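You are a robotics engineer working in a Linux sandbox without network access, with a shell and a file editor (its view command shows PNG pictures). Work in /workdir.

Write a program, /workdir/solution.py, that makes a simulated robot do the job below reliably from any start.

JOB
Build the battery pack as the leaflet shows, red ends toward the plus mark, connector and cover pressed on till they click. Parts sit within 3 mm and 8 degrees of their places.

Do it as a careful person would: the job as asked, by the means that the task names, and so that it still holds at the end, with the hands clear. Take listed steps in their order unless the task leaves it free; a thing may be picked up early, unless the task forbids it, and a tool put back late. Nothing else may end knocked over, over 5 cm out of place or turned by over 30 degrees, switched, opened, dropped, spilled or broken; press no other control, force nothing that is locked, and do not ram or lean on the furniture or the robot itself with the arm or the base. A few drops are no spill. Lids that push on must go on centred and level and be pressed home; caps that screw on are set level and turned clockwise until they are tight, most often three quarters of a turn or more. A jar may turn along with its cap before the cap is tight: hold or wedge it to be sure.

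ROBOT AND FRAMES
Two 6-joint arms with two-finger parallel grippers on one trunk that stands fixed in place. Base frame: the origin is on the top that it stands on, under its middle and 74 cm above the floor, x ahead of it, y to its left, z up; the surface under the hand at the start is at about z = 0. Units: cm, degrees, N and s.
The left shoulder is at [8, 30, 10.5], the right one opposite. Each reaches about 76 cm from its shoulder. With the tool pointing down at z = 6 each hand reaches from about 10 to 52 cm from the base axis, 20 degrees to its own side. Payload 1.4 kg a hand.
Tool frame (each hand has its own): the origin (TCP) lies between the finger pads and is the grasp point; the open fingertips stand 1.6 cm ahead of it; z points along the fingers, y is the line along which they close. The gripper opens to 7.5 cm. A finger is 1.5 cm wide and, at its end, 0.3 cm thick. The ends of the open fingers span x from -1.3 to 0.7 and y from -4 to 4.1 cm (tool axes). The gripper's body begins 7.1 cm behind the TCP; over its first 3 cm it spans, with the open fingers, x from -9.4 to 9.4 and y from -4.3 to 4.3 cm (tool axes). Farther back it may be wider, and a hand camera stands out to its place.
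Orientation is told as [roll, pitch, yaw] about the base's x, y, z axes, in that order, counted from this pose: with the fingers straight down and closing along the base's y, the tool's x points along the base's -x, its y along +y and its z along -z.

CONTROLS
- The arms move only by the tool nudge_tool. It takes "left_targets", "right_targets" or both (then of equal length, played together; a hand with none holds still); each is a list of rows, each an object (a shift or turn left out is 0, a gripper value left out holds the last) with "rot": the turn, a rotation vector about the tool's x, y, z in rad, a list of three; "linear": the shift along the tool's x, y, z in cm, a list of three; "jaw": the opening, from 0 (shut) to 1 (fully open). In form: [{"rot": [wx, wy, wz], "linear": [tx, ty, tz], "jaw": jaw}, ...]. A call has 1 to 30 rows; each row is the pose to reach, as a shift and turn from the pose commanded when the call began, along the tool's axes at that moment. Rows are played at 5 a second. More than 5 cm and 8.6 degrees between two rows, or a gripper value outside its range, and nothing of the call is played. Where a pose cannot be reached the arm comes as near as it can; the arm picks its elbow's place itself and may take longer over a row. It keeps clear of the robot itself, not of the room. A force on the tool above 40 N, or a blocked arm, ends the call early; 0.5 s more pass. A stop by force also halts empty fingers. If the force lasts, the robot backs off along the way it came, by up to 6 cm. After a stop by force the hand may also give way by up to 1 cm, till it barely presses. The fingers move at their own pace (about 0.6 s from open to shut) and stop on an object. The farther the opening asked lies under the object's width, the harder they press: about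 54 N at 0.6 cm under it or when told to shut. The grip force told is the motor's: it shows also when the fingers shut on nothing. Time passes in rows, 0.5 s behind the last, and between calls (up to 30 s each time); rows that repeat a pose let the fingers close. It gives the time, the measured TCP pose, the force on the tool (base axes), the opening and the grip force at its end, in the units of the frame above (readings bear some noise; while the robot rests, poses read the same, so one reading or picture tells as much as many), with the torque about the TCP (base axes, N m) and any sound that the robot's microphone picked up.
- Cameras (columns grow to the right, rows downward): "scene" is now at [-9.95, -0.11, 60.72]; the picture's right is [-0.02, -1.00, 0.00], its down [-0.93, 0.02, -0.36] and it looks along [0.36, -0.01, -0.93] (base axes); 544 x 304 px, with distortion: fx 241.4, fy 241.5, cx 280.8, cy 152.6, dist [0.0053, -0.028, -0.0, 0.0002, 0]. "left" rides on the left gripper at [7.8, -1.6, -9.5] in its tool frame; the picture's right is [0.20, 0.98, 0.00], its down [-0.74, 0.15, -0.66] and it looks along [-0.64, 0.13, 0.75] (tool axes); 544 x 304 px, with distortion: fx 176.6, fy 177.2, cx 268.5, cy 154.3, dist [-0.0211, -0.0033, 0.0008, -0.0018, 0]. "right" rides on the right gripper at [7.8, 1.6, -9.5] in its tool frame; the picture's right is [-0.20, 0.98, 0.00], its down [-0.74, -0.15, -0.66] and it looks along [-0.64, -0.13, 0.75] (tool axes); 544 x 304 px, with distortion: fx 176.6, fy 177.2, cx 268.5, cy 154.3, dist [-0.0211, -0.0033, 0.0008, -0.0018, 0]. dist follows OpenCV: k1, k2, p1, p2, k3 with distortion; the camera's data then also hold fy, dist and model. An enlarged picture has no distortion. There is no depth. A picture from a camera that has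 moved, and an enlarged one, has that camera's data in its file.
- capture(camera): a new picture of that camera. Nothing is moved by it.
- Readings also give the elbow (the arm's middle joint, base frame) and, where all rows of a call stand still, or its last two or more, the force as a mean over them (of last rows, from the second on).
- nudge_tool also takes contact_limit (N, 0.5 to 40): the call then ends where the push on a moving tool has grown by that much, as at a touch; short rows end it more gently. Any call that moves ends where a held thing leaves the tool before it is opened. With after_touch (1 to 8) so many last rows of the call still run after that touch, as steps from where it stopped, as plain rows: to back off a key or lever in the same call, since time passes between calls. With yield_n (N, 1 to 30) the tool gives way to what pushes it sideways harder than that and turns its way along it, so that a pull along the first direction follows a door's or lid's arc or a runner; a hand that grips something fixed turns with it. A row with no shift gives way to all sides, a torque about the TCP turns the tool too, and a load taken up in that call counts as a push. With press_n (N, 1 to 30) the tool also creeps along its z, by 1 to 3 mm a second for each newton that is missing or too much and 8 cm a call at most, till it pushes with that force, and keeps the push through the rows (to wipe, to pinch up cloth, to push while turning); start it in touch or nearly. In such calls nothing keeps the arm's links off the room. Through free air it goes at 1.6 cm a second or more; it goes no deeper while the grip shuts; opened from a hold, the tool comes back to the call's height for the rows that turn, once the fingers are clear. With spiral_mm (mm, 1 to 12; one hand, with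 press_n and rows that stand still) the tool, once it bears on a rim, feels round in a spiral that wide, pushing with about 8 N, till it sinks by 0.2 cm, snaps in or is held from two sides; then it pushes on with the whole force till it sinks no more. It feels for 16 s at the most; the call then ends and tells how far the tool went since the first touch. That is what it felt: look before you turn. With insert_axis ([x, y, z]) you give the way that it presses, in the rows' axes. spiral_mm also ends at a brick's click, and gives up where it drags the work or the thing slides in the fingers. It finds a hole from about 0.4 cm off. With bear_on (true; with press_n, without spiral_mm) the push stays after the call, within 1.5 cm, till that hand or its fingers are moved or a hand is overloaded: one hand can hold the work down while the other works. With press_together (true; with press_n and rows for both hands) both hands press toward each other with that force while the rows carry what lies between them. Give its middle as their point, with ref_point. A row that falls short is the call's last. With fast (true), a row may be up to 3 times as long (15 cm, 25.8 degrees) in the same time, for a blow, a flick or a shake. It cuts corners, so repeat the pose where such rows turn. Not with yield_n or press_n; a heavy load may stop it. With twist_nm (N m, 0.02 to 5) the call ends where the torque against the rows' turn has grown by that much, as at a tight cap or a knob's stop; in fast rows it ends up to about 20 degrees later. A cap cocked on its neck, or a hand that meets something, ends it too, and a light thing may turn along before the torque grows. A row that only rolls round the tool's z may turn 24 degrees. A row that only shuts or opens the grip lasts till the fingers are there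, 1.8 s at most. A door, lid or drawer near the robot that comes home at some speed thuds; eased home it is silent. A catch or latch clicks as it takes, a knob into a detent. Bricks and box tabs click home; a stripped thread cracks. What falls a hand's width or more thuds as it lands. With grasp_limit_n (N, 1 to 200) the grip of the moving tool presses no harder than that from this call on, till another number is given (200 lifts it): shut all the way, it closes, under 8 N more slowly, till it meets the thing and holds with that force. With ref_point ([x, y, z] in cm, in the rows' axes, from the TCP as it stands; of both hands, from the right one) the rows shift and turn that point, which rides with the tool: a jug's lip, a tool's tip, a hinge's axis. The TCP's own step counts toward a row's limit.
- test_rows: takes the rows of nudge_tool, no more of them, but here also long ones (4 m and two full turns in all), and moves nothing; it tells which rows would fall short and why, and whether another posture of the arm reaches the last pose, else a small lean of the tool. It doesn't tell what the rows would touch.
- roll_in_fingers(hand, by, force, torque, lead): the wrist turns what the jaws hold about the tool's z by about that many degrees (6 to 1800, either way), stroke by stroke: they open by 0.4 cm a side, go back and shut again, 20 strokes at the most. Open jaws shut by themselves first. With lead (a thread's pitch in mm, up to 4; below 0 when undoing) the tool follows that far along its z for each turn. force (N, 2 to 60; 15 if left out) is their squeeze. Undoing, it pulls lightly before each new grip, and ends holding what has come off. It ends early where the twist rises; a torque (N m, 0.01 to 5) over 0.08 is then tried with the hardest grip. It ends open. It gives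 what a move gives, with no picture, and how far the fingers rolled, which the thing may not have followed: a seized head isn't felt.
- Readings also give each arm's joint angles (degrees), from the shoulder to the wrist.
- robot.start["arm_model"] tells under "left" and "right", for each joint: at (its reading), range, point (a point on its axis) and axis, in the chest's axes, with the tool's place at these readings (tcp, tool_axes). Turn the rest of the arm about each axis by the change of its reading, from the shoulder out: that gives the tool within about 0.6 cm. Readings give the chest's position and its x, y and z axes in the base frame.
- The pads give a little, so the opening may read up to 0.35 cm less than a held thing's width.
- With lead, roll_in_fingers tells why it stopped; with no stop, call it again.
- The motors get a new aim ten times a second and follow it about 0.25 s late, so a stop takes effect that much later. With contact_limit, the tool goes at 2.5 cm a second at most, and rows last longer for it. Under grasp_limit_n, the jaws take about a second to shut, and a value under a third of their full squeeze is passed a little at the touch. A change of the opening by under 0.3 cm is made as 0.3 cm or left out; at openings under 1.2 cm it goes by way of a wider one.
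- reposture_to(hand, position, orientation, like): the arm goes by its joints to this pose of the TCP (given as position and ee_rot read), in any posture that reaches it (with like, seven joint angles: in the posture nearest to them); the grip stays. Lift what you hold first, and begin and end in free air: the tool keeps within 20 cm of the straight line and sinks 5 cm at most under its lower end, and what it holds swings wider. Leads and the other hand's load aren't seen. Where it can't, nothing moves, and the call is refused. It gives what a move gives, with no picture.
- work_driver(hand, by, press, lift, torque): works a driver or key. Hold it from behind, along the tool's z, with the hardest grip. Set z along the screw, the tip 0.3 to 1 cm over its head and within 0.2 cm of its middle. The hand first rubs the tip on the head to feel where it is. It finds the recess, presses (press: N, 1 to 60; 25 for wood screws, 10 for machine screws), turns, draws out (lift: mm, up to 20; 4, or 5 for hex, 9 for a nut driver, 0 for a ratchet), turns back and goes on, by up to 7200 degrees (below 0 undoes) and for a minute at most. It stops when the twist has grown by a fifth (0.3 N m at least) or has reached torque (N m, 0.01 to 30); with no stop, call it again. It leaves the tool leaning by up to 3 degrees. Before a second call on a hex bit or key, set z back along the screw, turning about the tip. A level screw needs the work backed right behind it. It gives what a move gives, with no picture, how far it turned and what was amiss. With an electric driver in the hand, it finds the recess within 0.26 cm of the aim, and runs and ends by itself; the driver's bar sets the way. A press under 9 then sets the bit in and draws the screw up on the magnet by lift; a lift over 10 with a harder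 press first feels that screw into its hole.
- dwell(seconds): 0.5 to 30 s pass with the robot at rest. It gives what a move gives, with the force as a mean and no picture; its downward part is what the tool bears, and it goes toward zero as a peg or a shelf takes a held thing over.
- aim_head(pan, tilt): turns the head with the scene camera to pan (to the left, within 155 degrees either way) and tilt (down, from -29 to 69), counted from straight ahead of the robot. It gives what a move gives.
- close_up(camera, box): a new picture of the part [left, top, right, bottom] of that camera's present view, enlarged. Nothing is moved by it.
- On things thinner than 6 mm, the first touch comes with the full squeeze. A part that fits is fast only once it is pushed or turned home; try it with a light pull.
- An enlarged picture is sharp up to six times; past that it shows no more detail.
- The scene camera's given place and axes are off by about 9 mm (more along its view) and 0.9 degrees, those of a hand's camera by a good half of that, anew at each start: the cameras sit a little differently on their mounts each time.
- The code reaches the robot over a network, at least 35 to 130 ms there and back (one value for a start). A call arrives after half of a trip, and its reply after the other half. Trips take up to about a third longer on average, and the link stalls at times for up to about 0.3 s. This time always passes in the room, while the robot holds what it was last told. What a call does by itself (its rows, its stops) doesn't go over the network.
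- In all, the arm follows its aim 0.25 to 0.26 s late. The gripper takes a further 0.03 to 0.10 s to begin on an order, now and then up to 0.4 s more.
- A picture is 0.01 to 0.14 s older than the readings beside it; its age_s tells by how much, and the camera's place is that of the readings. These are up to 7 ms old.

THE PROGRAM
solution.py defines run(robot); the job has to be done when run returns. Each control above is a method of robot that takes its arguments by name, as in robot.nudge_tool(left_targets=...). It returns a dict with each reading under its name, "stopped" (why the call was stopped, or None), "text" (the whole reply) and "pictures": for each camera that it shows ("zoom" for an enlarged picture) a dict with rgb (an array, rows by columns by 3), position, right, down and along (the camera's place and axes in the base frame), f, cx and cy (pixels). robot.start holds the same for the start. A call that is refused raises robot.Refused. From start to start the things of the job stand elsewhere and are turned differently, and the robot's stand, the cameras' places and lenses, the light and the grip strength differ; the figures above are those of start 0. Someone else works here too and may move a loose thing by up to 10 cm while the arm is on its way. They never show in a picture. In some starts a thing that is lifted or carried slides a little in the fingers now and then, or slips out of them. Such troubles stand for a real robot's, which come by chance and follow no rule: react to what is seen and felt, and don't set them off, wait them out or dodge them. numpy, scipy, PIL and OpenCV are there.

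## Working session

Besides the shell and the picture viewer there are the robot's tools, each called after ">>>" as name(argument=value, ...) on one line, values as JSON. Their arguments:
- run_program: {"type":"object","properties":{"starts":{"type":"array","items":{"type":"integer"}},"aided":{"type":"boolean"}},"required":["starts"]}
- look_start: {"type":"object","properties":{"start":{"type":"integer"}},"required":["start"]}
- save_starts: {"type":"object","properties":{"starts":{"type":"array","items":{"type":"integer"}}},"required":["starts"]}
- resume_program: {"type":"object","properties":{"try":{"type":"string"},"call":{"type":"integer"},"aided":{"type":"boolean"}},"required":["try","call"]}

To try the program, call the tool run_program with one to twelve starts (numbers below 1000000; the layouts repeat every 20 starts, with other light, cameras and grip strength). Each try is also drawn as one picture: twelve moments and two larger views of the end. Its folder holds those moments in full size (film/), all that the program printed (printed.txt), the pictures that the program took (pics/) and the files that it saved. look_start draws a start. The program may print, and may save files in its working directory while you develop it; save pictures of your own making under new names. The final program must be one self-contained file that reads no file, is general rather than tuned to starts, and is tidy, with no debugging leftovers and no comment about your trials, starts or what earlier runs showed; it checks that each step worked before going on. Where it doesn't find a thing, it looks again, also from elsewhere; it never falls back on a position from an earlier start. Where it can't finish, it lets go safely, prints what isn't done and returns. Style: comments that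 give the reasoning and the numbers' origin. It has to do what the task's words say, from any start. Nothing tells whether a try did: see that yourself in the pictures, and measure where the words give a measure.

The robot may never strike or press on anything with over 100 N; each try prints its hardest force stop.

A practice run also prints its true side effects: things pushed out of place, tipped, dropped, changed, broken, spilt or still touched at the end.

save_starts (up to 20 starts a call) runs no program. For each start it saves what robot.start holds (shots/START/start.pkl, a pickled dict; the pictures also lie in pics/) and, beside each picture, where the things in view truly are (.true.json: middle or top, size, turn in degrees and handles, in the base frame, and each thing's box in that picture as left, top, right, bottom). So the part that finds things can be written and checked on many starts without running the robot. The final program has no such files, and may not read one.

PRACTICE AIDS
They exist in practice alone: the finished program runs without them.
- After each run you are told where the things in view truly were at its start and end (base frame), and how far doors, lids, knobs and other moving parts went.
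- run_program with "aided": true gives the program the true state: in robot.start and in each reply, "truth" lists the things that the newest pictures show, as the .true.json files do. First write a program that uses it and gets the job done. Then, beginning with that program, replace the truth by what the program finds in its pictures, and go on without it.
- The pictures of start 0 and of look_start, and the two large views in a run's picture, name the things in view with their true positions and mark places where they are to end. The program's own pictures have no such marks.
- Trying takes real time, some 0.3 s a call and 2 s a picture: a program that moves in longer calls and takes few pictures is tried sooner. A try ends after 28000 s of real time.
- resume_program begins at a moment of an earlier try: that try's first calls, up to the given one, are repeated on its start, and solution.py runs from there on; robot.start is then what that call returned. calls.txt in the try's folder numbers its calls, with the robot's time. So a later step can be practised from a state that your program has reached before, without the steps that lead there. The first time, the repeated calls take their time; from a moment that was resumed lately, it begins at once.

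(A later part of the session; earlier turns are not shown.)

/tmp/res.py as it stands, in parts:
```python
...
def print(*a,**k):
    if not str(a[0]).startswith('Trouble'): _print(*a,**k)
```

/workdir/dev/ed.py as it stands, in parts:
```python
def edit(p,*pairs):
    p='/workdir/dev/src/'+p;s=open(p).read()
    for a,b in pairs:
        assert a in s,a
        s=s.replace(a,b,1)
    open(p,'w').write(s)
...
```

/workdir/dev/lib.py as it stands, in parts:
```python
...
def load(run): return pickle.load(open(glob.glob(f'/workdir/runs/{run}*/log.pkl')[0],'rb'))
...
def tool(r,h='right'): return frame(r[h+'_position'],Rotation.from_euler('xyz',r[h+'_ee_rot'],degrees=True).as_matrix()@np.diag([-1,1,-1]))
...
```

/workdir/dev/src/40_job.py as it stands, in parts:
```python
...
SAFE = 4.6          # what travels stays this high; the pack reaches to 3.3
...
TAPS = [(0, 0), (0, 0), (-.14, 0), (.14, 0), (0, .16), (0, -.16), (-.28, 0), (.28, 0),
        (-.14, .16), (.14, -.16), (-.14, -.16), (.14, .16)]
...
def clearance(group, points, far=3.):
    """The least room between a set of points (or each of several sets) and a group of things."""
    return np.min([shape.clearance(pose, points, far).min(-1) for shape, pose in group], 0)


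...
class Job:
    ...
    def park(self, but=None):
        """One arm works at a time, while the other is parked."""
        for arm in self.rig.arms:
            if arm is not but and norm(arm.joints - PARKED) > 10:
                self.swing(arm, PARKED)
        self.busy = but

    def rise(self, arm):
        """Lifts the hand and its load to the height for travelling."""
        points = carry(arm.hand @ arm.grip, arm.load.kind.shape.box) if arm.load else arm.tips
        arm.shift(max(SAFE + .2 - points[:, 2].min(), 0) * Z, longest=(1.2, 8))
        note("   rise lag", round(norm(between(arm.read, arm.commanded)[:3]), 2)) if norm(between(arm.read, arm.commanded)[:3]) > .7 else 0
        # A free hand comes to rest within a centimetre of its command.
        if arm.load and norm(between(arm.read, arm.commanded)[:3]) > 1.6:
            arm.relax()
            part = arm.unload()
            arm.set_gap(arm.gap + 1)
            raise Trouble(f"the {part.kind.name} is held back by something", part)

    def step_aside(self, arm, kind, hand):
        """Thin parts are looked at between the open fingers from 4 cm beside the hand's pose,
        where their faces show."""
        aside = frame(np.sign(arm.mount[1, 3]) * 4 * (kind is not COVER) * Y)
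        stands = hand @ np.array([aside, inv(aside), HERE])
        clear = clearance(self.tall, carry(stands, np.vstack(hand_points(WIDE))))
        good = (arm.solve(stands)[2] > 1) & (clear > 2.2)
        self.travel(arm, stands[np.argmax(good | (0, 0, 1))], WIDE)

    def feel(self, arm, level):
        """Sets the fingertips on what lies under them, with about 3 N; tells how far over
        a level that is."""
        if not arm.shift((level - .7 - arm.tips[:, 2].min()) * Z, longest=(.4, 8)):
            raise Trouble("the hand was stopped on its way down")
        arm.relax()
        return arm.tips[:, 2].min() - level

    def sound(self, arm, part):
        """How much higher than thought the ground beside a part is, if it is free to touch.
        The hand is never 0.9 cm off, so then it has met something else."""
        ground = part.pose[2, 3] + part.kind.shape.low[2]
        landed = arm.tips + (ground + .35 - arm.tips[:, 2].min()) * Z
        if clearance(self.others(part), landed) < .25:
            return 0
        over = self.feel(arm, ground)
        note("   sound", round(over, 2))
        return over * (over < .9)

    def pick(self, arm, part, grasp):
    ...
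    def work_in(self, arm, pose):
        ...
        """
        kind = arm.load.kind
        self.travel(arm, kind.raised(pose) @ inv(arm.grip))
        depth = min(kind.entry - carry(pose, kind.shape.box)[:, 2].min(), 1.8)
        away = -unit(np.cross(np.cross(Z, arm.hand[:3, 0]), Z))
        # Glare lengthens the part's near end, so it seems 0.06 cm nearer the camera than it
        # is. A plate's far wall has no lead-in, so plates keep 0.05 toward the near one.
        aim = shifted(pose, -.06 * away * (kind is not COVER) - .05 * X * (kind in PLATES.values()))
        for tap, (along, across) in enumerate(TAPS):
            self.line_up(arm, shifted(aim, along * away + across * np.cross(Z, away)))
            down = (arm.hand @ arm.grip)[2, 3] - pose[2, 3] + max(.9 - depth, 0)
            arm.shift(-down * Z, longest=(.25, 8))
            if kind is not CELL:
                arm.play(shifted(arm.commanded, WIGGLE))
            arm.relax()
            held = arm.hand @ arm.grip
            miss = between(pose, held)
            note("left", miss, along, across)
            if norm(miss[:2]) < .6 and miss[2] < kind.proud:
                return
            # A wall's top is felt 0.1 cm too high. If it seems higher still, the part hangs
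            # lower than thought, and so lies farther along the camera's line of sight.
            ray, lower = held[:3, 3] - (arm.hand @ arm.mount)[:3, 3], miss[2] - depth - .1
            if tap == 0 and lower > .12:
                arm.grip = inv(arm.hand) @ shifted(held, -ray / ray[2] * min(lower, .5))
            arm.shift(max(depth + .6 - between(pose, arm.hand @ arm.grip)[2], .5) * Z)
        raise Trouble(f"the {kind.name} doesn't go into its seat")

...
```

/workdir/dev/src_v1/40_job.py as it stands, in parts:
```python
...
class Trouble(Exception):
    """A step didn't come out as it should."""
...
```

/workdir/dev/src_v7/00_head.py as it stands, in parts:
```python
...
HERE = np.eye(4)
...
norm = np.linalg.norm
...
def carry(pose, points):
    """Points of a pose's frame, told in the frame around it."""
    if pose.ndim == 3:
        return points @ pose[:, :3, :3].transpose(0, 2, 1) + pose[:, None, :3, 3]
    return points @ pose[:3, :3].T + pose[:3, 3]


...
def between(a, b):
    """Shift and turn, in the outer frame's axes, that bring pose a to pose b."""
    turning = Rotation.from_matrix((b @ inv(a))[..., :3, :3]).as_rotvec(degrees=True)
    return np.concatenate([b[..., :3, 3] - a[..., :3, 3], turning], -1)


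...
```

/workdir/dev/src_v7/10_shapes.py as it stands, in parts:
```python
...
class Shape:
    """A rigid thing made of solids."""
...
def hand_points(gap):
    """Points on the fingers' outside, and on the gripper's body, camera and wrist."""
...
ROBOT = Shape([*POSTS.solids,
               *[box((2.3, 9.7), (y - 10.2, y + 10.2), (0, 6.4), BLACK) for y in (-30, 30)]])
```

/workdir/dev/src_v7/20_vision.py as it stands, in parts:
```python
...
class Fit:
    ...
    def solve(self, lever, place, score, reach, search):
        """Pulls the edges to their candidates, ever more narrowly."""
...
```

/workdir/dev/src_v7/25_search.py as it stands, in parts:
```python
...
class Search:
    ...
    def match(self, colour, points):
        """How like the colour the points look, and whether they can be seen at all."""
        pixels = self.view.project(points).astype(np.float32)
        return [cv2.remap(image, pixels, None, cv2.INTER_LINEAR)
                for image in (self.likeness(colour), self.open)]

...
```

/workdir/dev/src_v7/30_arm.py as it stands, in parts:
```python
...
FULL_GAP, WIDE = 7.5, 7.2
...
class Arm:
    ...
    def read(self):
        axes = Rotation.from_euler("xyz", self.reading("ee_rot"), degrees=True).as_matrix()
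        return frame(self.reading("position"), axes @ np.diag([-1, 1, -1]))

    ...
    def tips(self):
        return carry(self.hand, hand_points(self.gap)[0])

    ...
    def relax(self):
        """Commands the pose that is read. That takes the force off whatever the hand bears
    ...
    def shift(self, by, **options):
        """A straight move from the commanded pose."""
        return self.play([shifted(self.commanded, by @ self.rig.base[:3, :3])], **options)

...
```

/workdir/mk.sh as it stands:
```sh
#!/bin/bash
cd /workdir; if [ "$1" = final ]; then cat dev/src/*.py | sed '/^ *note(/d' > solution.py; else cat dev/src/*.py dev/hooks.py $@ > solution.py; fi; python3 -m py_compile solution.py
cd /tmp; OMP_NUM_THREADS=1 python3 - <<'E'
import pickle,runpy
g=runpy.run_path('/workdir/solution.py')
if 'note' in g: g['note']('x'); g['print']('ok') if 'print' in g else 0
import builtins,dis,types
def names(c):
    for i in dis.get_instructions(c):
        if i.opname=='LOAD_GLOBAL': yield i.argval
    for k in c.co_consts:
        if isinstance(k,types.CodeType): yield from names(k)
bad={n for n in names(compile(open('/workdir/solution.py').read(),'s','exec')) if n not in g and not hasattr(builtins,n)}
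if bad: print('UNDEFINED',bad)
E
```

```bash
cd /workdir; cat > /tmp/body.py <<'E'
exec(open('/workdir/dev/lib.py').read())
import re
np.set_printoptions(precision=1)
for d in sorted(glob.glob('/workdir/runs/0[45][0-9]_*')):
    if int(d.split('/')[3][:3])<48: continue
    try: L=open(d+'/notes.txt').read().split('\n')
    except Exception: continue
    c=None;n=0
    for k,l in enumerate(L):
        m=re.match(r"\[(\d+)\] +! nudge_tool (\w+) hand out of reach.*?row (\d+) .*body; short by (\S+) cm",l)
        if not m: continue
        c=c or pickle.load(open(d+'/calls.pkl','rb'))
        i=int(m.group(1))-1;s=m.group(2);r=c[i][2];n+=1
        if n>4: break
        P=tool(r,s);f,b=hand_points(r[s+'_finger_gap'])
        cl=[[round(float(Shape([so]).clearance(HERE,carry(P,p),20).min()),1) for so in ROBOT.solids] for p in (f,b)]
        ctx=[x for x in L[:k] if re.match(r'\[\d+\] (pick|place|set_down|comb|retrieve|survey|meet)',x)][-1].split()[1:4]
        print(d.split('/')[3],i+1,s,ctx,'rows',len(c[i][1][s+'_targets']),'row',m.group(3),'short',m.group(4),P[:3,3],np.array(r[s+'_ee_rot']),'fing',min(cl[0]),np.argmin(cl[0]),'body',min(cl[1]),np.argmin(cl[1]))
E
python3 /tmp/body.py; grep -m3 -A3 "test_rows" runs/020_start11/calls.txt | cut -c1-300
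```

```text
048_start80 58 right ['pick', 'right', 'board'] rows 7 row 6 short 0.9 [ -2.9 -13.5   8.3] [ 0.  -7.3 78.6] fing 4.7 1 body 1.5 1
048_start80 83 left ['pick', 'left', 'board'] rows 8 row 7 short 0.3 [  0.1 -17.6   3. ] [   1.1  -18.4 -104. ] fing 0.3 4 body 1.4 1
048_start80 87 left ['pick', 'left', 'board'] rows 30 row 1 short 0.5 [  3.4 -17.3   6.8] [  1.  -17.5 -99.9] fing 0.6 4 body 2.2 2
048_start80 104 right ['pick', 'right', 'board'] rows 18 row 17 short 1.0 [ -3.  -13.5   8.5] [ 0.2 -6.9 78.2] fing 4.7 1 body 1.4 1
049_start100 59 right ['pick', 'right', 'board'] rows 7 row 6 short 1.3 [ -2.9 -13.7   8.7] [ 0.1 -6.4 78.2] fing 4.8 1 body 1.4 1
049_start100 84 left ['pick', 'left', 'board'] rows 8 row 8 short 0.5 [ -0.  -17.4   3. ] [   0.8  -18.  -103.4] fing 0.4 4 body 1.1 1
049_start100 102 right ['pick', 'right', 'board'] rows 9 row 5 short 0.8 [  2.4 -10.6   8.1] [-0.4 -7.4 64.6] fing -0.3 1 body 0.4 1
049_start100 137 left ['pick', 'left', 'board'] rows 8 row 8 short 0.4 [ -0.1 -17.6   2.9] [   0.9  -17.6 -103. ] fing 0.4 4 body 1.2 1
049_start120 59 right ['pick', 'right', 'board'] rows 7 row 6 short 0.8 [ -2.9 -13.5   8.2] [-0.1 -7.1 78.2] fing 4.7 1 body 1.5 1
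049_start120 84 left ['pick', 'left', 'board'] rows 8 row 5 short 0.4 [  0.1 -17.8   3.5] [   0.4  -10.6 -104.1] fing 0.4 4 body 0.3 2
049_start91 93 left ['pick', 'left', 'blue'] rows 8 row 8 short 0.4 [ 19.9 -18.5   3. ] [  1.5   9.1 177.7] fing 2.7 4 body 2.1 4
050_start1000 59 right ['pick', 'right', 'board'] rows 7 row 6 short 1.2 [ -2.9 -13.6   8.8] [ 0.2 -6.6 77.7] fing 4.7 1 body 1.3 1
050_start1000 84 left ['pick', 'left', 'board'] rows 8 row 8 short 0.5 [  0.1 -16.9   2.9] [   0.9  -17.5 -103.7] fing 0.4 4 body 0.8 1
050_start1000 102 right ['pick', 'right', 'board'] rows 18 row 17 short 1.6 [ -2.9 -13.8   8.9] [-0.1 -5.8 77.8] fing 4.6 4 body 1.3 1
050_start1019 65 right ['pick', 'right', 'board'] rows 8 row 7 short 0.6 [  0.3 -12.3   2.3] [  0.8 -10.  144.9] fing 2.7 1 body 1.7 1
051_start2000 59 right ['pick', 'right', 'board'] rows 8 row 7 short 1.1 [ -3.  -13.6   8.7] [-0.1 -6.7 77.9] fing 4.7 1 body 1.4 1
052_start2000 60 right ['pick', 'right', 'board'] rows 8 row 7 short 0.7 [ -2.9 -13.5   8.2] [ 0.  -7.3 78. ] fing 4.7 1 body 1.5 1
052_start2000 85 left ['pick', 'left', 'board'] rows 8 row 8 short 0.5 [ -0.  -17.6   2.9] [   1.1  -18.3 -104.7] fing 0.4 4 body 1.3 1
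052_start2000 103 right ['pick', 'right', 'board'] rows 18 row 17 short 0.8 [ -2.9 -13.5   8.2] [ 0.  -7.  77.5] fing 4.6 1 body 1.3 1
052_start2000 137 left ['pick', 'left', 'board'] rows 8 row 8 short 0.4 [ -0.3 -17.7   2.9] [   0.3  -10.3 -104.6] fing 0.3 4 body 0.8 2
053_start4000 66 left ['pick', 'left', 'board'] rows 7 row 7 short 0.5 [  0.1 -17.6   3. ] [   0.9  -18.2 -104.3] fing 0.3 4 body 1.4 1
053_start4000 70 left ['pick', 'left', 'board'] rows 30 row 1 short 0.7 [  3.2 -17.4   6.8] [   0.6  -17.1 -100.4] fing 0.5 4 body 2.2 2
053_start4040 59 right ['pick', 'right', 'board'] rows 7 row 6 short 1.1 [ -3.  -13.7   8.6] [ 0.2 -6.5 78.1] fing 4.8 1 body 1.4 1
053_start4040 85 left ['pick', 'left', 'board'] rows 8 row 7 short 0.4 [  0.1 -17.8   3. ] [   1.2  -18.3 -104.6] fing 0.1 4 body 1.4 2
053_start4040 89 left ['pick', 'left', 'board'] rows 30 row 1 short 1.2 [  2.7 -17.5   6.6] [   1.1  -17.2 -101.5] fing 0.4 4 body 1.9 2
057_start5110 215 right ['retrieve', 't=452'] rows 29 row 1 short 0.3 [8.7 3.2 6.4] [-0.7  4.6 93.8] fing 1.6 1 body 3.6 1
057_start5110 218 right ['retrieve', 't=465'] rows 29 row 8 short 0.4 [7.2 2.8 6.9] [-5.   4.8 63.3] fing 2.3 1 body -0.5 1
058_start6000 1243 left ['retrieve', 't=1449'] rows 10 row 4 short 1.7 [ 5.5  9.4 10.3] [  0.4  -4.4 -88.1] fing 0.2 1 body 0.7 1
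058_start6000 1247 left ['retrieve', 't=1461'] rows 9 row 1 short 1.6 [ 5.5  9.4 10.2] [  0.4  -4.3 -88.1] fing 0.2 1 body 0.7 1
059_start6040 59 right ['pick', 'right', 'board'] rows 7 row 6 short 1.6 [ -3.  -13.7   8.8] [ 0.1 -6.2 77.8] fing 4.8 1 body 1.3 1
059_start6040 88 left ['pick', 'left', 'board'] rows 8 row 7 short 0.6 [ -0.1 -17.7   3.1] [   0.4  -10.3 -104.5] fing 0.1 4 body 0.7 2
059_start6040 106 right ['pick', 'right', 'board'] rows 18 row 17 short 1.7 [ -3.  -13.7   9. ] [ 0.  -5.8 78.1] fing 4.7 1 body 1.2 1
059_start6040 129 left ['pick', 'left', 'board'] rows 8 row 7 short 0.5 [ -0.6 -19.6   3.2] [   1.4  -27.1 -104.3] fing 0.1 4 body 1.4 2
96 174.0 s test_rows
97 174.1 s test_rows
98 174.2 s test_rows
99 175.0 s reposture_to
100 176.0 s nudge_tool
101 176.9 s reposture_to
```

```bash
cd /workdir; for d in runs/020_start11 runs/010_start0 runs/004_start7; do ls $d | head -8 | tr '\n' ' '; echo; grep -n "test_rows" $d/solution.py | head -3; done; python3 - <<'E'
import pickle,glob,collections,re
for d in ('020_start11','010_start0','004_start7'):
    for f in glob.glob('/workdir/runs/%s/*.pkl'%d):
        try: L=pickle.load(open(f,'rb'))
        except Exception as e: print(f,e);continue
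        if not isinstance(L,list): continue
        T=collections.Counter()
        ex={}
        for e in L:
            if isinstance(e,tuple) and e[0]=='test_rows':
                k=re.sub(r'[-\d.]+','#',e[2]['text']);T[k]+=1;ex[k]=e[2]
        for k,n in T.most_common(6): print(n,ex[k]['text'][:400].replace('\n',' | '),[a for a in ex[k] if a not in('text',)][:8])
E
```

```text
calls.txt film film.png notes.txt printed.txt solution.py 
14:    show('test',robot.test_rows(left_targets=[z]))
15:    show('test',robot.test_rows(left_targets=[{'linear':[0,0,-100]}]))
16:    show('test',robot.test_rows(left_targets=[{'linear':[-100,0,0]}]))
calls.txt film film.png log.pkl pics printed.txt solution.py 
693:    r=rig.call('test_rows',**a.targets([G,shifted(G,[-10,0,0])])); print({k:v for k,v in r.items() if k not in('truth',)})
calls.txt film film.png log.pkl pics printed.txt solution.py 
49:        r=b.call('test_rows',right_targets=[{'linear':[-30,0,0]}]); print(r['text']); print(r.keys())
1 right hand would fall short: row 1, 2 (row 1: joint 4 at its end (1 is at the shoulder); short by 5.1 cm and 5.0 degrees; another posture of the arm reaches the last pose) ['stopped', 'right hand would fall short', 'truth', 'pictures']
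1 right hand would fall short: row 1 (row 1: joint 4 at its end (1 is at the shoulder); short by 7.1 cm and 0.0 degrees; no clear posture reaches the last pose from here; it does with the tool turned by [10.0, -11.0, 3.0] degrees about the base axes) ['stopped', 'right hand would fall short', 'truth', 'pictures']
```

```bash
cd /workdir; python3 - <<'E'
exec(open('/workdir/dev/ed.py').read())
edit('40_job.py',
('''        clear = clearance(self.tall, carry(stands, np.vstack(hand_points(WIDE))))
        good = (arm.solve(stands)[2] > 1) & (clear > 2.2)
''','''        # The robot keeps its hand off its body by the readings, not by where it truly is.
        (readings, _, room), points = arm.solve(stands), np.vstack(hand_points(WIDE))
        clear = [clearance(self.tall, carry(at, points)) for at in (stands, self.rig.base @ readings)]
        good = (room > 1) & (np.min(clear, 0) > 2.2)
'''),
('''        a level that is."""
        if not arm.shift((level - .7 - arm.tips[:, 2].min()) * Z, longest=(.4, 8)):
            raise Trouble("the hand was stopped on its way down")
        arm.relax()
        return arm.tips[:, 2].min() - level
''','''        a level that is, or without end if the arm was stopped on the way."""
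        landed = arm.shift((level - .7 - arm.tips[:, 2].min()) * Z, longest=(.4, 8))
        arm.relax()
        return arm.tips[:, 2].min() - level if landed else np.inf
'''),
('''        return over * (over < .9)
''','''        return over if over < .9 else 0
'''),
('''    def rise(self, arm):
        """Lifts the hand and its load to the height for travelling."""
''','''    def rise(self, arm, height=SAFE):
        """Lifts the hand and its load to the height for travelling."""
'''),
('''max(SAFE + .2 - points[:, 2].min(), 0)''','''max(height + .2 - points[:, 2].min(), 0)'''),
('''        for arm in self.rig.arms:
            self.rise(arm)
            if not (part := arm.load):
''','''        for arm in self.rig.arms:
            self.rise(arm, 8)       # over the arms' feet, too
            if not (part := arm.load):
'''),
('''        for tap, (along, across) in enumerate(TAPS):
''','''        wall = 0
        for tap, (along, across) in enumerate(TAPS):
'''),
('''            if norm(miss[:2]) < .6 and miss[2] < kind.proud:
                return
''','''            # Heights may all be felt 0.2 cm too high; a wall's top, once felt, shows that.
            excess = np.clip(wall - depth + kind.catch + .1 - kind.proud, 0, .2)
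            if norm(miss[:2]) < .6 and miss[2] < kind.proud + excess:
                return
'''),
('''            arm.shift(max(depth + .6 - between(pose, arm.hand @ arm.grip)[2], .5) * Z)
''','''            height = between(pose, arm.hand @ arm.grip)[2]
            wall = max(wall, height)
            arm.shift(max(depth + .6 - height, .5) * Z)
'''))
E
./mk.sh; sed -n '/def work_in/,/def looks_seated/p' dev/src/40_job.py
```

```text
    def work_in(self, arm, pose):
        """Lowers the held part into its seat.

        The soft arm gives about 5 N for each centimetre that the command lies beyond what it
        touches. A part that bears on a wall jams when it is dragged, so it is lifted and
        set on again a little aside.
        """
        kind = arm.load.kind
        self.travel(arm, kind.raised(pose) @ inv(arm.grip))
        depth = min(kind.entry - carry(pose, kind.shape.box)[:, 2].min(), 1.8)
        away = -unit(np.cross(np.cross(Z, arm.hand[:3, 0]), Z))
        # Glare lengthens the part's near end, so it seems 0.06 cm nearer the camera than it
        # is. A plate's far wall has no lead-in, so plates keep 0.05 toward the near one.
        aim = shifted(pose, -.06 * away * (kind is not COVER) - .05 * X * (kind in PLATES.values()))
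        wall = 0
        for tap, (along, across) in enumerate(TAPS):
            self.line_up(arm, shifted(aim, along * away + across * np.cross(Z, away)))
            down = (arm.hand @ arm.grip)[2, 3] - pose[2, 3] + max(.9 - depth, 0)
            arm.shift(-down * Z, longest=(.25, 8))
            if kind is not CELL:
                arm.play(shifted(arm.commanded, WIGGLE))
            arm.relax()
            held = arm.hand @ arm.grip
            miss = between(pose, held)
            note("left", miss, along, across)
            # Heights may all be felt 0.2 cm too high; a wall's top, once felt, shows that.
            excess = np.clip(wall - depth + kind.catch + .1 - kind.proud, 0, .2)
            if norm(miss[:2]) < .6 and miss[2] < kind.proud + excess:
                return
            # A wall's top is felt 0.1 cm too high. If it seems higher still, the part hangs
            # lower than thought, and so lies farther along the camera's line of sight.
            ray, lower = held[:3, 3] - (arm.hand @ arm.mount)[:3, 3], miss[2] - depth - .1
            if tap == 0 and lower > .12:
                arm.grip = inv(arm.hand) @ shifted(held, -ray / ray[2] * min(lower, .5))
            height = between(pose, arm.hand @ arm.grip)[2]
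            wall = max(wall, height)
            arm.shift(max(depth + .6 - height, .5) * Z)
        raise Trouble(f"the {kind.name} doesn't go into its seat")

    def looks_seated(self, arm, part, hand):
```

>>> run_program(starts=[6040,6080,6100,6120,6140,6160,6180,6079,6099,6028,6031,6033], aided=true)

```text
start 6040: the program ran to its end; ended at 705 s after 476 calls; force stops 0; side effects: none; picture: runs/060_start6040/film.png
truly, at the start (base frame, cm): battery cell middle [15.9, 22.5, 1.5], turned 90.0 degrees; battery cell middle [15.9, 17.9, 1.5], turned 90.0 degrees; battery cell middle [15.9, 13.3, 1.5], turned 90.0 degrees; battery cell middle [15.9, 8.7, 1.5], turned 90.0 degrees; battery cell middle [15.9, 4.1, 1.5], turned 90.0 degrees; battery cell middle [15.4, -2.8, 1.4], turned 92.0 degrees; blue contact plate middle [15.9, -16.9, 1.4], turned -90.0 degrees; white contact plate middle [15.9, -6.5, 1.4], turned -90.0 degrees; white contact plate middle [15.9, -22.1, 1.4], turned -90.0 degrees; red contact plate middle [15.9, -11.7, 1.4], turned -90.0 degrees; protection board middle [0.6, -16.3, 0.9], turned 78.0 degrees; battery connector middle [36.0, -4.7, 0.8], turned -18.0 degrees; battery cover middle [38.2, 11.1, 0.6], turned -87.0 degrees; lid hinge middle [28.9, 36.0, 1.4], turned 0.0 degrees; lid hinge middle [28.9, 41.0, 1.4], turned 0.0 degrees; flat battery middle [37.4, 46.0, 1.3], turned -90.0 degrees
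truly, at the end (base frame, cm): battery connector middle [28.3, -12.3, 2.0], turned -91.0 degrees; battery cover middle [28.3, 0.0, 2.8], turned -90.0 degrees; processor middle [21.4, 51.8, 1.0], turned 0.0 degrees; radio card middle [21.4, 45.0, 1.0], turned -90.0 degrees; speaker middle [28.9, 52.5, 1.4], turned -90.0 degrees; memory stick middle [14.6, 39.8, 1.0], turned -90.0 degrees; speaker middle [28.9, 47.3, 1.4], turned -90.0 degrees; port board middle [21.4, 38.5, 1.3], turned -90.0 degrees; lid hinge middle [28.9, 41.0, 1.4], turned 0.0 degrees; coin cell middle [21.4, 33.0, 1.0], turned -90.0 degrees; lid hinge middle [28.9, 36.0, 1.4], turned 0.0 degrees; flat battery middle [37.4, 46.0, 1.3], turned -90.0 degrees; leaflet middle [54.3, 74.0, 13.3], turned -90.0 degrees
The pack is built.

start 6080: the program ran to its end; ended at 682 s after 444 calls; force stops 0; side effects: none; picture: runs/060_start6080/film.png
truly, at the start (base frame, cm): battery cell middle [15.9, 22.5, 1.5], turned 90.0 degrees; battery cell middle [15.9, 17.9, 1.5], turned 90.0 degrees; battery cell middle [15.9, 13.3, 1.5], turned 90.0 degrees; battery cell middle [15.9, 8.7, 1.5], turned 90.0 degrees; battery cell middle [15.9, 4.1, 1.5], turned 90.0 degrees; battery cell middle [15.4, -2.8, 1.4], turned 92.0 degrees; blue contact plate middle [15.9, -16.9, 1.4], turned -90.0 degrees; white contact plate middle [15.9, -6.5, 1.4], turned -90.0 degrees; white contact plate middle [15.9, -22.1, 1.4], turned -90.0 degrees; red contact plate middle [15.9, -11.7, 1.4], turned -90.0 degrees; protection board middle [0.6, -16.3, 0.9], turned 78.0 degrees; battery connector middle [36.0, -4.7, 0.8], turned -18.0 degrees; battery cover middle [38.2, 11.1, 0.6], turned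 -87.0 degrees; lid hinge middle [28.9, 36.0, 1.4], turned 0.0 degrees; lid hinge middle [28.9, 41.0, 1.4], turned 0.0 degrees; flat battery middle [37.4, 46.0, 1.3], turned -90.0 degrees
truly, at the end (base frame, cm): battery connector middle [28.3, -12.3, 2.0], turned -90.0 degrees; battery cover middle [28.3, 0.0, 2.8], turned -90.0 degrees; processor middle [21.4, 51.8, 1.0], turned 0.0 degrees; radio card middle [21.4, 45.0, 1.0], turned -90.0 degrees; speaker middle [28.9, 52.5, 1.4], turned -90.0 degrees; memory stick middle [14.6, 39.8, 1.0], turned -90.0 degrees; speaker middle [28.9, 47.3, 1.4], turned -90.0 degrees; port board middle [21.4, 38.5, 1.3], turned -90.0 degrees; lid hinge middle [28.9, 41.0, 1.4], turned 0.0 degrees; coin cell middle [21.4, 33.0, 1.0], turned -90.0 degrees; lid hinge middle [28.9, 36.0, 1.4], turned 0.0 degrees; flat battery middle [37.4, 46.0, 1.3], turned -90.0 degrees; leaflet middle [54.3, 74.0, 13.3], turned -90.0 degrees
The pack is built.

start 6100: the program ran to its end; ended at 720 s after 496 calls; force stops 0; side effects: none; picture: runs/060_start6100/film.png
truly, at the start (base frame, cm): battery cell middle [15.9, 22.5, 1.5], turned 90.0 degrees; battery cell middle [15.9, 17.9, 1.5], turned 90.0 degrees; battery cell middle [15.9, 13.3, 1.5], turned 90.0 degrees; battery cell middle [15.9, 8.7, 1.5], turned 90.0 degrees; battery cell middle [15.9, 4.1, 1.5], turned 90.0 degrees; battery cell middle [15.4, -2.8, 1.4], turned 92.0 degrees; blue contact plate middle [15.9, -16.9, 1.4], turned -90.0 degrees; white contact plate middle [15.9, -6.5, 1.4], turned -90.0 degrees; white contact plate middle [15.9, -22.1, 1.4], turned -90.0 degrees; red contact plate middle [15.9, -11.7, 1.4], turned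 -90.0 degrees; protection board middle [0.6, -16.3, 0.9], turned 78.0 degrees; battery connector middle [36.0, -4.7, 0.8], turned -18.0 degrees; battery cover middle [38.2, 11.1, 0.6], turned -87.0 degrees; lid hinge middle [28.9, 36.0, 1.4], turned 0.0 degrees; lid hinge middle [28.9, 41.0, 1.4], turned 0.0 degrees; flat battery middle [37.4, 46.0, 1.3], turned -90.0 degrees
truly, at the end (base frame, cm): battery connector middle [28.3, -12.3, 2.0], turned -90.0 degrees; battery cover middle [28.3, 0.0, 2.8], turned -90.0 degrees; processor middle [21.4, 51.8, 1.0], turned 0.0 degrees; radio card middle [21.4, 45.0, 1.0], turned -90.0 degrees; speaker middle [28.9, 52.5, 1.4], turned -90.0 degrees; memory stick middle [14.6, 39.8, 1.0], turned -90.0 degrees; speaker middle [28.9, 47.3, 1.4], turned -90.0 degrees; port board middle [21.4, 38.5, 1.3], turned -90.0 degrees; lid hinge middle [28.9, 41.0, 1.4], turned 0.0 degrees; coin cell middle [21.4, 33.0, 1.0], turned -90.0 degrees; lid hinge middle [28.9, 36.0, 1.4], turned 0.0 degrees; flat battery middle [37.4, 46.0, 1.3], turned -90.0 degrees; leaflet middle [54.3, 74.0, 13.3], turned -90.0 degrees
The pack is built.

start 6120: the program ran to its end; ended at 754 s after 509 calls; force stops 0; side effects: none; picture: runs/060_start6120/film.png
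truly, at the start (base frame, cm): battery cell middle [15.9, 22.5, 1.5], turned 90.0 degrees; battery cell middle [15.9, 17.9, 1.5], turned 90.0 degrees; battery cell middle [15.9, 13.3, 1.5], turned 90.0 degrees; battery cell middle [15.9, 8.7, 1.5], turned 90.0 degrees; battery cell middle [15.9, 4.1, 1.5], turned 90.0 degrees; battery cell middle [15.4, -2.8, 1.4], turned 92.0 degrees; blue contact plate middle [15.9, -16.9, 1.4], turned -90.0 degrees; white contact plate middle [15.9, -6.5, 1.4], turned -90.0 degrees; white contact plate middle [15.9, -22.1, 1.4], turned -90.0 degrees; red contact plate middle [15.9, -11.7, 1.4], turned -90.0 degrees; protection board middle [0.6, -16.3, 0.9], turned 78.0 degrees; battery connector middle [36.0, -4.7, 0.8], turned -18.0 degrees; battery cover middle [38.2, 11.1, 0.6], turned -87.0 degrees; lid hinge middle [28.9, 36.0, 1.4], turned 0.0 degrees; lid hinge middle [28.9, 41.0, 1.4], turned 0.0 degrees; flat battery middle [37.4, 46.0, 1.3], turned -90.0 degrees
truly, at the end (base frame, cm): battery connector middle [28.3, -12.3, 2.0], turned -91.0 degrees; battery cover middle [28.3, 0.0, 2.8], turned -90.0 degrees; processor middle [21.4, 51.8, 1.0], turned 0.0 degrees; radio card middle [21.4, 45.0, 1.0], turned -90.0 degrees; speaker middle [28.9, 52.5, 1.4], turned -90.0 degrees; memory stick middle [14.6, 39.8, 1.0], turned -90.0 degrees; speaker middle [28.9, 47.3, 1.4], turned -90.0 degrees; port board middle [21.4, 38.5, 1.3], turned -90.0 degrees; lid hinge middle [28.9, 41.0, 1.4], turned 0.0 degrees; coin cell middle [21.4, 33.0, 1.0], turned -90.0 degrees; lid hinge middle [28.9, 36.0, 1.4], turned 0.0 degrees; flat battery middle [37.4, 46.0, 1.3], turned -90.0 degrees; leaflet middle [54.3, 74.0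, 13.3], turned -90.0 degrees
The pack is built.

start 6140: the program ran to its end; ended at 807 s after 524 calls; force stops 0; side effects: none; picture: runs/060_start6140/film.png
truly, at the start (base frame, cm): battery cell middle [15.9, 22.5, 1.5], turned 90.0 degrees; battery cell middle [15.9, 17.9, 1.5], turned 90.0 degrees; battery cell middle [15.9, 13.3, 1.5], turned 90.0 degrees; battery cell middle [15.9, 8.7, 1.5], turned 90.0 degrees; battery cell middle [15.9, 4.1, 1.5], turned 90.0 degrees; battery cell middle [15.4, -2.8, 1.4], turned 92.0 degrees; blue contact plate middle [15.9, -16.9, 1.4], turned -90.0 degrees; white contact plate middle [15.9, -6.5, 1.4], turned -90.0 degrees; white contact plate middle [15.9, -22.1, 1.4], turned -90.0 degrees; red contact plate middle [15.9, -11.7, 1.4], turned -90.0 degrees; protection board middle [0.6, -16.3, 0.9], turned 78.0 degrees; battery connector middle [36.0, -4.7, 0.8], turned -18.0 degrees; battery cover middle [38.2, 11.1, 0.6], turned -87.0 degrees; lid hinge middle [28.9, 36.0, 1.4], turned 0.0 degrees; lid hinge middle [28.9, 41.0, 1.4], turned 0.0 degrees; flat battery middle [37.4, 46.0, 1.3], turned -90.0 degrees
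truly, at the end (base frame, cm): battery connector middle [28.3, -12.3, 2.0], turned -91.0 degrees; battery cover middle [28.3, 0.0, 2.8], turned -90.0 degrees; processor middle [21.4, 51.8, 1.0], turned 0.0 degrees; radio card middle [21.4, 45.0, 1.0], turned -90.0 degrees; speaker middle [28.9, 52.5, 1.4], turned -90.0 degrees; memory stick middle [14.6, 39.8, 1.0], turned -90.0 degrees; speaker middle [28.9, 47.3, 1.4], turned -90.0 degrees; port board middle [21.4, 38.5, 1.3], turned -90.0 degrees; lid hinge middle [28.9, 41.0, 1.4], turned 0.0 degrees; coin cell middle [21.4, 33.0, 1.0], turned -90.0 degrees; lid hinge middle [28.9, 36.0, 1.4], turned 0.0 degrees; flat battery middle [37.4, 46.0, 1.3], turned -90.0 degrees; leaflet middle [54.3, 74.0, 13.3], turned -90.0 degrees
The pack is built.

start 6160: the program ran to its end; ended at 968 s after 609 calls; force stops 0; side effects: none; picture: runs/060_start6160/film.png
truly, at the start (base frame, cm): battery cell middle [15.9, 22.5, 1.5], turned 90.0 degrees; battery cell middle [15.9, 17.9, 1.5], turned 90.0 degrees; battery cell middle [15.9, 13.3, 1.5], turned 90.0 degrees; battery cell middle [15.9, 8.7, 1.5], turned 90.0 degrees; battery cell middle [15.9, 4.1, 1.5], turned 90.0 degrees; battery cell middle [15.4, -2.8, 1.4], turned 92.0 degrees; blue contact plate middle [15.9, -16.9, 1.4], turned -90.0 degrees; white contact plate middle [15.9, -6.5, 1.4], turned -90.0 degrees; white contact plate middle [15.9, -22.1, 1.4], turned -90.0 degrees; red contact plate middle [15.9, -11.7, 1.4], turned -90.0 degrees; protection board middle [0.6, -16.3, 0.9], turned 78.0 degrees; battery connector middle [36.0, -4.7, 0.8], turned -18.0 degrees; battery cover middle [38.2, 11.1, 0.6], turned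 -87.0 degrees; lid hinge middle [28.9, 36.0, 1.4], turned 0.0 degrees; lid hinge middle [28.9, 41.0, 1.4], turned 0.0 degrees; flat battery middle [37.4, 46.0, 1.3], turned -90.0 degrees
truly, at the end (base frame, cm): battery connector middle [28.3, -12.3, 2.0], turned -90.0 degrees; battery cover middle [28.3, 0.0, 2.8], turned -90.0 degrees; processor middle [21.4, 51.8, 1.0], turned 0.0 degrees; radio card middle [21.4, 45.0, 1.0], turned -90.0 degrees; memory stick middle [14.6, 39.8, 1.0], turned -90.0 degrees; speaker middle [28.9, 52.5, 1.4], turned -90.0 degrees; speaker middle [28.9, 47.3, 1.4], turned -90.0 degrees; port board middle [21.4, 38.5, 1.3], turned -90.0 degrees; lid hinge middle [28.9, 41.0, 1.4], turned 0.0 degrees; coin cell middle [21.4, 33.0, 1.0], turned -90.0 degrees; lid hinge middle [28.9, 36.0, 1.4], turned 0.0 degrees; flat battery middle [37.4, 46.0, 1.3], turned -90.0 degrees; leaflet middle [54.3, 74.0, 13.3], turned -90.0 degrees
Trouble: the arm was stopped on its way.
Trouble: the cell isn't where it was.
The pack is built.

start 6180: the program ran to its end; ended at 1115 s after 836 calls; force stops 0; side effects: none; picture: runs/060_start6180/film.png
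truly, at the start (base frame, cm): battery cell middle [15.9, 22.5, 1.5], turned 90.0 degrees; battery cell middle [15.9, 17.9, 1.5], turned 90.0 degrees; battery cell middle [15.9, 13.3, 1.5], turned 90.0 degrees; battery cell middle [15.9, 8.7, 1.5], turned 90.0 degrees; battery cell middle [15.9, 4.1, 1.5], turned 90.0 degrees; battery cell middle [15.4, -2.8, 1.4], turned 92.0 degrees; blue contact plate middle [15.9, -16.9, 1.4], turned -90.0 degrees; white contact plate middle [15.9, -22.1, 1.4], turned -90.0 degrees; red contact plate middle [15.9, -11.7, 1.4], turned -90.0 degrees; protection board middle [0.6, -16.3, 0.9], turned 78.0 degrees; battery connector middle [36.0, -4.7, 0.8], turned -18.0 degrees; battery cover middle [38.2, 11.1, 0.6], turned -87.0 degrees; lid hinge middle [28.9, 36.0, 1.4], turned 0.0 degrees; lid hinge middle [28.9, 41.0, 1.4], turned 0.0 degrees; flat battery middle [37.4, 46.0, 1.3], turned -90.0 degrees; coin cell middle [21.4, 33.0, 1.0], turned -90.0 degrees
truly, at the end (base frame, cm): battery connector middle [28.3, -12.3, 2.0], turned -91.0 degrees; battery cover middle [28.3, 0.0, 2.8], turned -90.0 degrees; processor middle [21.4, 51.8, 1.0], turned 0.0 degrees; radio card middle [21.4, 45.0, 1.0], turned -90.0 degrees; speaker middle [28.9, 52.5, 1.4], turned -90.0 degrees; memory stick middle [14.6, 39.8, 1.0], turned -90.0 degrees; speaker middle [28.9, 47.3, 1.4], turned -90.0 degrees; port board middle [21.4, 38.5, 1.3], turned -90.0 degrees; lid hinge middle [28.9, 41.0, 1.4], turned 0.0 degrees; coin cell middle [21.4, 33.0, 1.0], turned -90.0 degrees; lid hinge middle [28.9, 36.0, 1.4], turned 0.0 degrees; flat battery middle [37.4, 46.0, 1.3], turned -90.0 degrees; leaflet middle [54.3, 74.0, 13.3], turned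 -90.0 degrees
Trouble: the board doesn't go into its seat.
Trouble: the board doesn't go into its seat.
The pack is built.

start 6079: the program ran to its end; ended at 642 s after 451 calls; force stops 0; side effects: none; picture: runs/060_start6079/film.png
truly, at the start (base frame, cm): battery cell middle [20.9, 17.5, 1.5], turned 90.0 degrees; battery cell middle [20.9, 12.9, 1.5], turned 90.0 degrees; battery cell middle [20.9, 8.3, 1.5], turned 90.0 degrees; battery cell middle [20.9, 3.7, 1.5], turned 90.0 degrees; battery cell middle [20.9, -0.9, 1.5], turned 90.0 degrees; battery cell middle [20.9, -5.5, 1.5], turned 90.0 degrees; blue contact plate middle [20.9, -21.9, 1.4], turned -90.0 degrees; white contact plate middle [20.9, -11.5, 1.4], turned -90.0 degrees; white contact plate middle [20.9, -27.1, 1.4], turned -90.0 degrees; red contact plate middle [20.9, -16.7, 1.4], turned -90.0 degrees; protection board middle [1.8, -13.0, 0.9], turned -32.0 degrees; battery connector middle [38.5, -33.7, 0.8], turned 22.0 degrees; battery cover middle [43.4, 17.9, 0.7], turned -94.0 degrees; lid hinge middle [33.9, 31.0, 1.4], turned 0.0 degrees; lid hinge middle [33.9, 36.0, 1.4], turned 0.0 degrees; flat battery middle [42.4, 41.0, 1.3], turned -90.0 degrees
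truly, at the end (base frame, cm): battery connector middle [33.3, -17.3, 2.0], turned 90.0 degrees; battery cover middle [33.3, -5.0, 2.8], turned -90.0 degrees; memory stick middle [19.6, 45.0, 1.0], turned -90.0 degrees; processor middle [26.4, 46.8, 1.0], turned 0.0 degrees; radio card middle [26.4, 40.0, 1.0], turned -90.0 degrees; memory stick middle [19.6, 34.8, 1.0], turned -90.0 degrees; speaker middle [33.9, 47.5, 1.4], turned -90.0 degrees; speaker middle [33.9, 42.3, 1.4], turned -90.0 degrees; port board middle [26.4, 33.5, 1.3], turned -90.0 degrees; lid hinge middle [33.9, 36.0, 1.4], turned 0.0 degrees; coin cell middle [26.4, 28.0, 1.0], turned -90.0 degrees; lid hinge middle [33.9, 31.0, 1.4], turned 0.0 degrees; flat battery middle [42.4, 41.0, 1.3], turned -90.0 degrees
The pack is built.

start 6099: the program ran to its end; ended at 650 s after 453 calls; force stops 0; side effects: none; picture: runs/060_start6099/film.png
truly, at the start (base frame, cm): battery cell middle [20.9, 17.5, 1.5], turned 90.0 degrees; battery cell middle [20.9, 12.9, 1.5], turned 90.0 degrees; battery cell middle [20.9, 8.3, 1.5], turned 90.0 degrees; battery cell middle [20.9, 3.7, 1.5], turned 90.0 degrees; battery cell middle [20.9, -0.9, 1.5], turned 90.0 degrees; battery cell middle [20.9, -5.5, 1.5], turned 90.0 degrees; blue contact plate middle [20.9, -21.9, 1.4], turned -90.0 degrees; white contact plate middle [20.9, -11.5, 1.4], turned -90.0 degrees; white contact plate middle [20.9, -27.1, 1.4], turned -90.0 degrees; red contact plate middle [20.9, -16.7, 1.4], turned -90.0 degrees; protection board middle [1.8, -13.0, 0.9], turned -32.0 degrees; battery connector middle [38.5, -33.7, 0.8], turned 22.0 degrees; battery cover middle [43.4, 17.9, 0.7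], turned -94.0 degrees; lid hinge middle [33.9, 31.0, 1.4], turned 0.0 degrees; lid hinge middle [33.9, 36.0, 1.4], turned 0.0 degrees; flat battery middle [42.4, 41.0, 1.3], turned -90.0 degrees
truly, at the end (base frame, cm): battery connector middle [33.3, -17.3, 2.0], turned 90.0 degrees; battery cover middle [33.3, -5.0, 2.8], turned -90.0 degrees; memory stick middle [19.6, 45.0, 1.0], turned -90.0 degrees; processor middle [26.4, 46.8, 1.0], turned 0.0 degrees; radio card middle [26.4, 40.0, 1.0], turned -90.0 degrees; memory stick middle [19.6, 34.8, 1.0], turned -90.0 degrees; speaker middle [33.9, 47.5, 1.4], turned -90.0 degrees; speaker middle [33.9, 42.3, 1.4], turned -90.0 degrees; port board middle [26.4, 33.5, 1.3], turned -90.0 degrees; lid hinge middle [33.9, 36.0, 1.4], turned 0.0 degrees; coin cell middle [26.4, 28.0, 1.0], turned -90.0 degrees; lid hinge middle [33.9, 31.0, 1.4], turned 0.0 degrees; flat battery middle [42.4, 41.0, 1.3], turned -90.0 degrees
The pack is built.

start 6028: the program ran to its end; ended at 710 s after 536 calls; force stops 0; side effects: none; picture: runs/060_start6028/film.png
truly, at the start (base frame, cm): battery cell middle [25.9, 12.5, 1.5], turned 90.0 degrees; battery cell middle [25.9, 7.9, 1.5], turned 90.0 degrees; battery cell middle [25.9, 3.3, 1.5], turned 90.0 degrees; battery cell middle [25.9, -1.3, 1.5], turned 90.0 degrees; battery cell middle [25.9, -5.9, 1.5], turned 90.0 degrees; battery cell middle [25.9, -10.5, 1.5], turned 90.0 degrees; blue contact plate middle [25.9, -26.9, 1.4], turned -90.0 degrees; white contact plate middle [25.9, -16.5, 1.4], turned -90.0 degrees; white contact plate middle [25.9, -32.1, 1.4], turned -90.0 degrees; red contact plate middle [25.9, -21.7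, 1.4], turned -90.0 degrees; protection board middle [31.6, -39.7, 0.9], turned 166.0 degrees; battery connector middle [51.6, -22.3, 0.8], turned -7.0 degrees; battery cover middle [48.0, -5.2, 0.6], turned 82.0 degrees; lid hinge middle [38.9, 31.0, 1.4], turned 0.0 degrees; lid hinge middle [38.9, 26.0, 1.4], turned 0.0 degrees; speaker middle [38.9, 37.3, 1.4], turned -90.0 degrees
truly, at the end (base frame, cm): battery connector middle [38.3, -22.3, 2.0], turned 90.0 degrees; battery cover middle [38.3, -10.0, 2.8], turned -90.0 degrees; memory stick middle [24.6, 40.0, 1.0], turned -90.0 degrees; processor middle [31.4, 41.8, 1.0], turned 0.0 degrees; radio card middle [31.4, 35.0, 1.0], turned -90.0 degrees; memory stick middle [24.6, 29.8, 1.0], turned -90.0 degrees; speaker middle [38.9, 42.5, 1.4], turned -90.0 degrees; speaker middle [38.9, 37.3, 1.4], turned -90.0 degrees; port board middle [31.4, 28.5, 1.3], turned -90.0 degrees; lid hinge middle [38.9, 31.0, 1.4], turned 0.0 degrees; coin cell middle [31.4, 23.0, 1.0], turned -90.0 degrees; lid hinge middle [38.9, 26.0, 1.4], turned 0.0 degrees; flat battery middle [47.4, 36.0, 1.3], turned -90.0 degrees
The pack is built.

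start 6031: the program ran to its end; ended at 689 s after 490 calls; force stops 0; side effects: none; picture: runs/060_start6031/film.png
truly, at the start (base frame, cm): battery cell middle [20.9, 22.5, 1.5], turned 90.0 degrees; battery cell middle [20.9, 17.9, 1.5], turned 90.0 degrees; battery cell middle [20.9, 13.3, 1.5], turned 90.0 degrees; battery cell middle [20.9, 8.7, 1.5], turned 90.0 degrees; battery cell middle [20.9, 4.1, 1.5], turned 90.0 degrees; battery cell middle [20.9, -0.5, 1.5], turned 90.0 degrees; blue contact plate middle [20.9, -16.9, 1.4], turned -90.0 degrees; white contact plate middle [20.9, -22.1, 1.4], turned -90.0 degrees; red contact plate middle [20.9, -11.7, 1.4], turned -90.0 degrees; protection board middle [36.1, -25.2, 0.9], turned -128.0 degrees; battery connector middle [27.6, -33.5, 0.8], turned -140.0 degrees; battery cover middle [42.9, 9.9, 0.6], turned -93.0 degrees; lid hinge middle [33.9, 36.0, 1.4], turned 0.0 degrees; lid hinge middle [33.9, 41.0, 1.4], turned 0.0 degrees; coin cell middle [26.4, 33.0, 1.0], turned -90.0 degrees; port board middle [26.4, 38.5, 1.3], turned -90.0 degrees
truly, at the end (base frame, cm): battery connector middle [33.3, -12.3, 2.0], turned -90.0 degrees; battery cover middle [33.3, 0.0, 2.8], turned -90.0 degrees; memory stick middle [19.6, 50.0, 1.0], turned -90.0 degrees; processor middle [26.4, 51.8, 1.0], turned 0.0 degrees; radio card middle [26.4, 45.0, 1.0], turned -90.0 degrees; memory stick middle [19.6, 39.8, 1.0], turned -90.0 degrees; port board middle [26.4, 38.5, 1.3], turned -90.0 degrees; speaker middle [33.9, 52.5, 1.4], turned -90.0 degrees; speaker middle [33.9, 47.3, 1.4], turned -90.0 degrees; lid hinge middle [33.9, 41.0, 1.4], turned 0.0 degrees; coin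 cell middle [26.4, 33.0, 1.0], turned -90.0 degrees; lid hinge middle [33.9, 36.0, 1.4], turned 0.0 degrees; flat battery middle [42.4, 46.0, 1.3], turned -90.0 degrees
The pack is built.

start 6033: the program ran to its end; ended at 672 s after 479 calls; force stops 0; side effects: none; picture: runs/060_start6033/film.png
truly, at the start (base frame, cm): battery cell middle [25.9, 27.5, 1.5], turned 90.0 degrees; battery cell middle [25.9, 22.9, 1.5], turned 90.0 degrees; battery cell middle [25.9, 18.3, 1.5], turned 90.0 degrees; battery cell middle [25.9, 13.7, 1.5], turned 90.0 degrees; battery cell middle [25.9, 9.1, 1.5], turned 90.0 degrees; battery cell middle [25.6, 2.6, 1.4], turned 86.0 degrees; blue contact plate middle [25.9, -11.9, 1.4], turned -90.0 degrees; white contact plate middle [25.9, -17.1, 1.4], turned -90.0 degrees; red contact plate middle [25.9, -6.7, 1.4], turned -90.0 degrees; protection board middle [36.4, -21.8, 0.9], turned -100.0 degrees; battery connector middle [26.9, -28.6, 0.8], turned 124.0 degrees; battery cover middle [48.3, 15.2, 0.6], turned -89.0 degrees; lid hinge middle [38.9, 41.0, 1.4], turned 0.0 degrees; coin cell middle [31.4, 38.0, 1.0], turned -90.0 degrees; port board middle [31.4, 43.5, 1.3], turned -90.0 degrees; lid hinge middle [38.9, 46.0, 1.4], turned 0.0 degrees
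truly, at the end (base frame, cm): battery cell middle [36.7, 5.0, 2.1], turned 0.0 degrees; battery connector middle [38.3, -7.3, 2.0], turned 90.0 degrees; battery cover middle [38.3, 5.0, 2.8], turned -90.0 degrees; memory stick middle [24.6, 55.0, 1.0], turned -90.0 degrees; memory stick middle [24.6, 44.8, 1.0], turned -90.0 degrees; radio card middle [31.4, 50.0, 1.0], turned -90.0 degrees; processor middle [31.4, 56.8, 1.0], turned 0.0 degrees; port board middle [31.4, 43.5, 1.3], turned -90.0 degrees; coin cell middle [31.4, 38.0, 1.0], turned -90.0 degrees; speaker middle [38.9, 52.3, 1.4], turned -90.0 degrees; lid hinge middle [38.9, 46.0, 1.4], turned 0.0 degrees; speaker middle [38.9, 57.5, 1.4], turned -90.0 degrees; lid hinge middle [38.9, 41.0, 1.4], turned 0.0 degrees; flat battery middle [47.4, 51.0, 1.3], turned -90.0 degrees
The pack is built.
```

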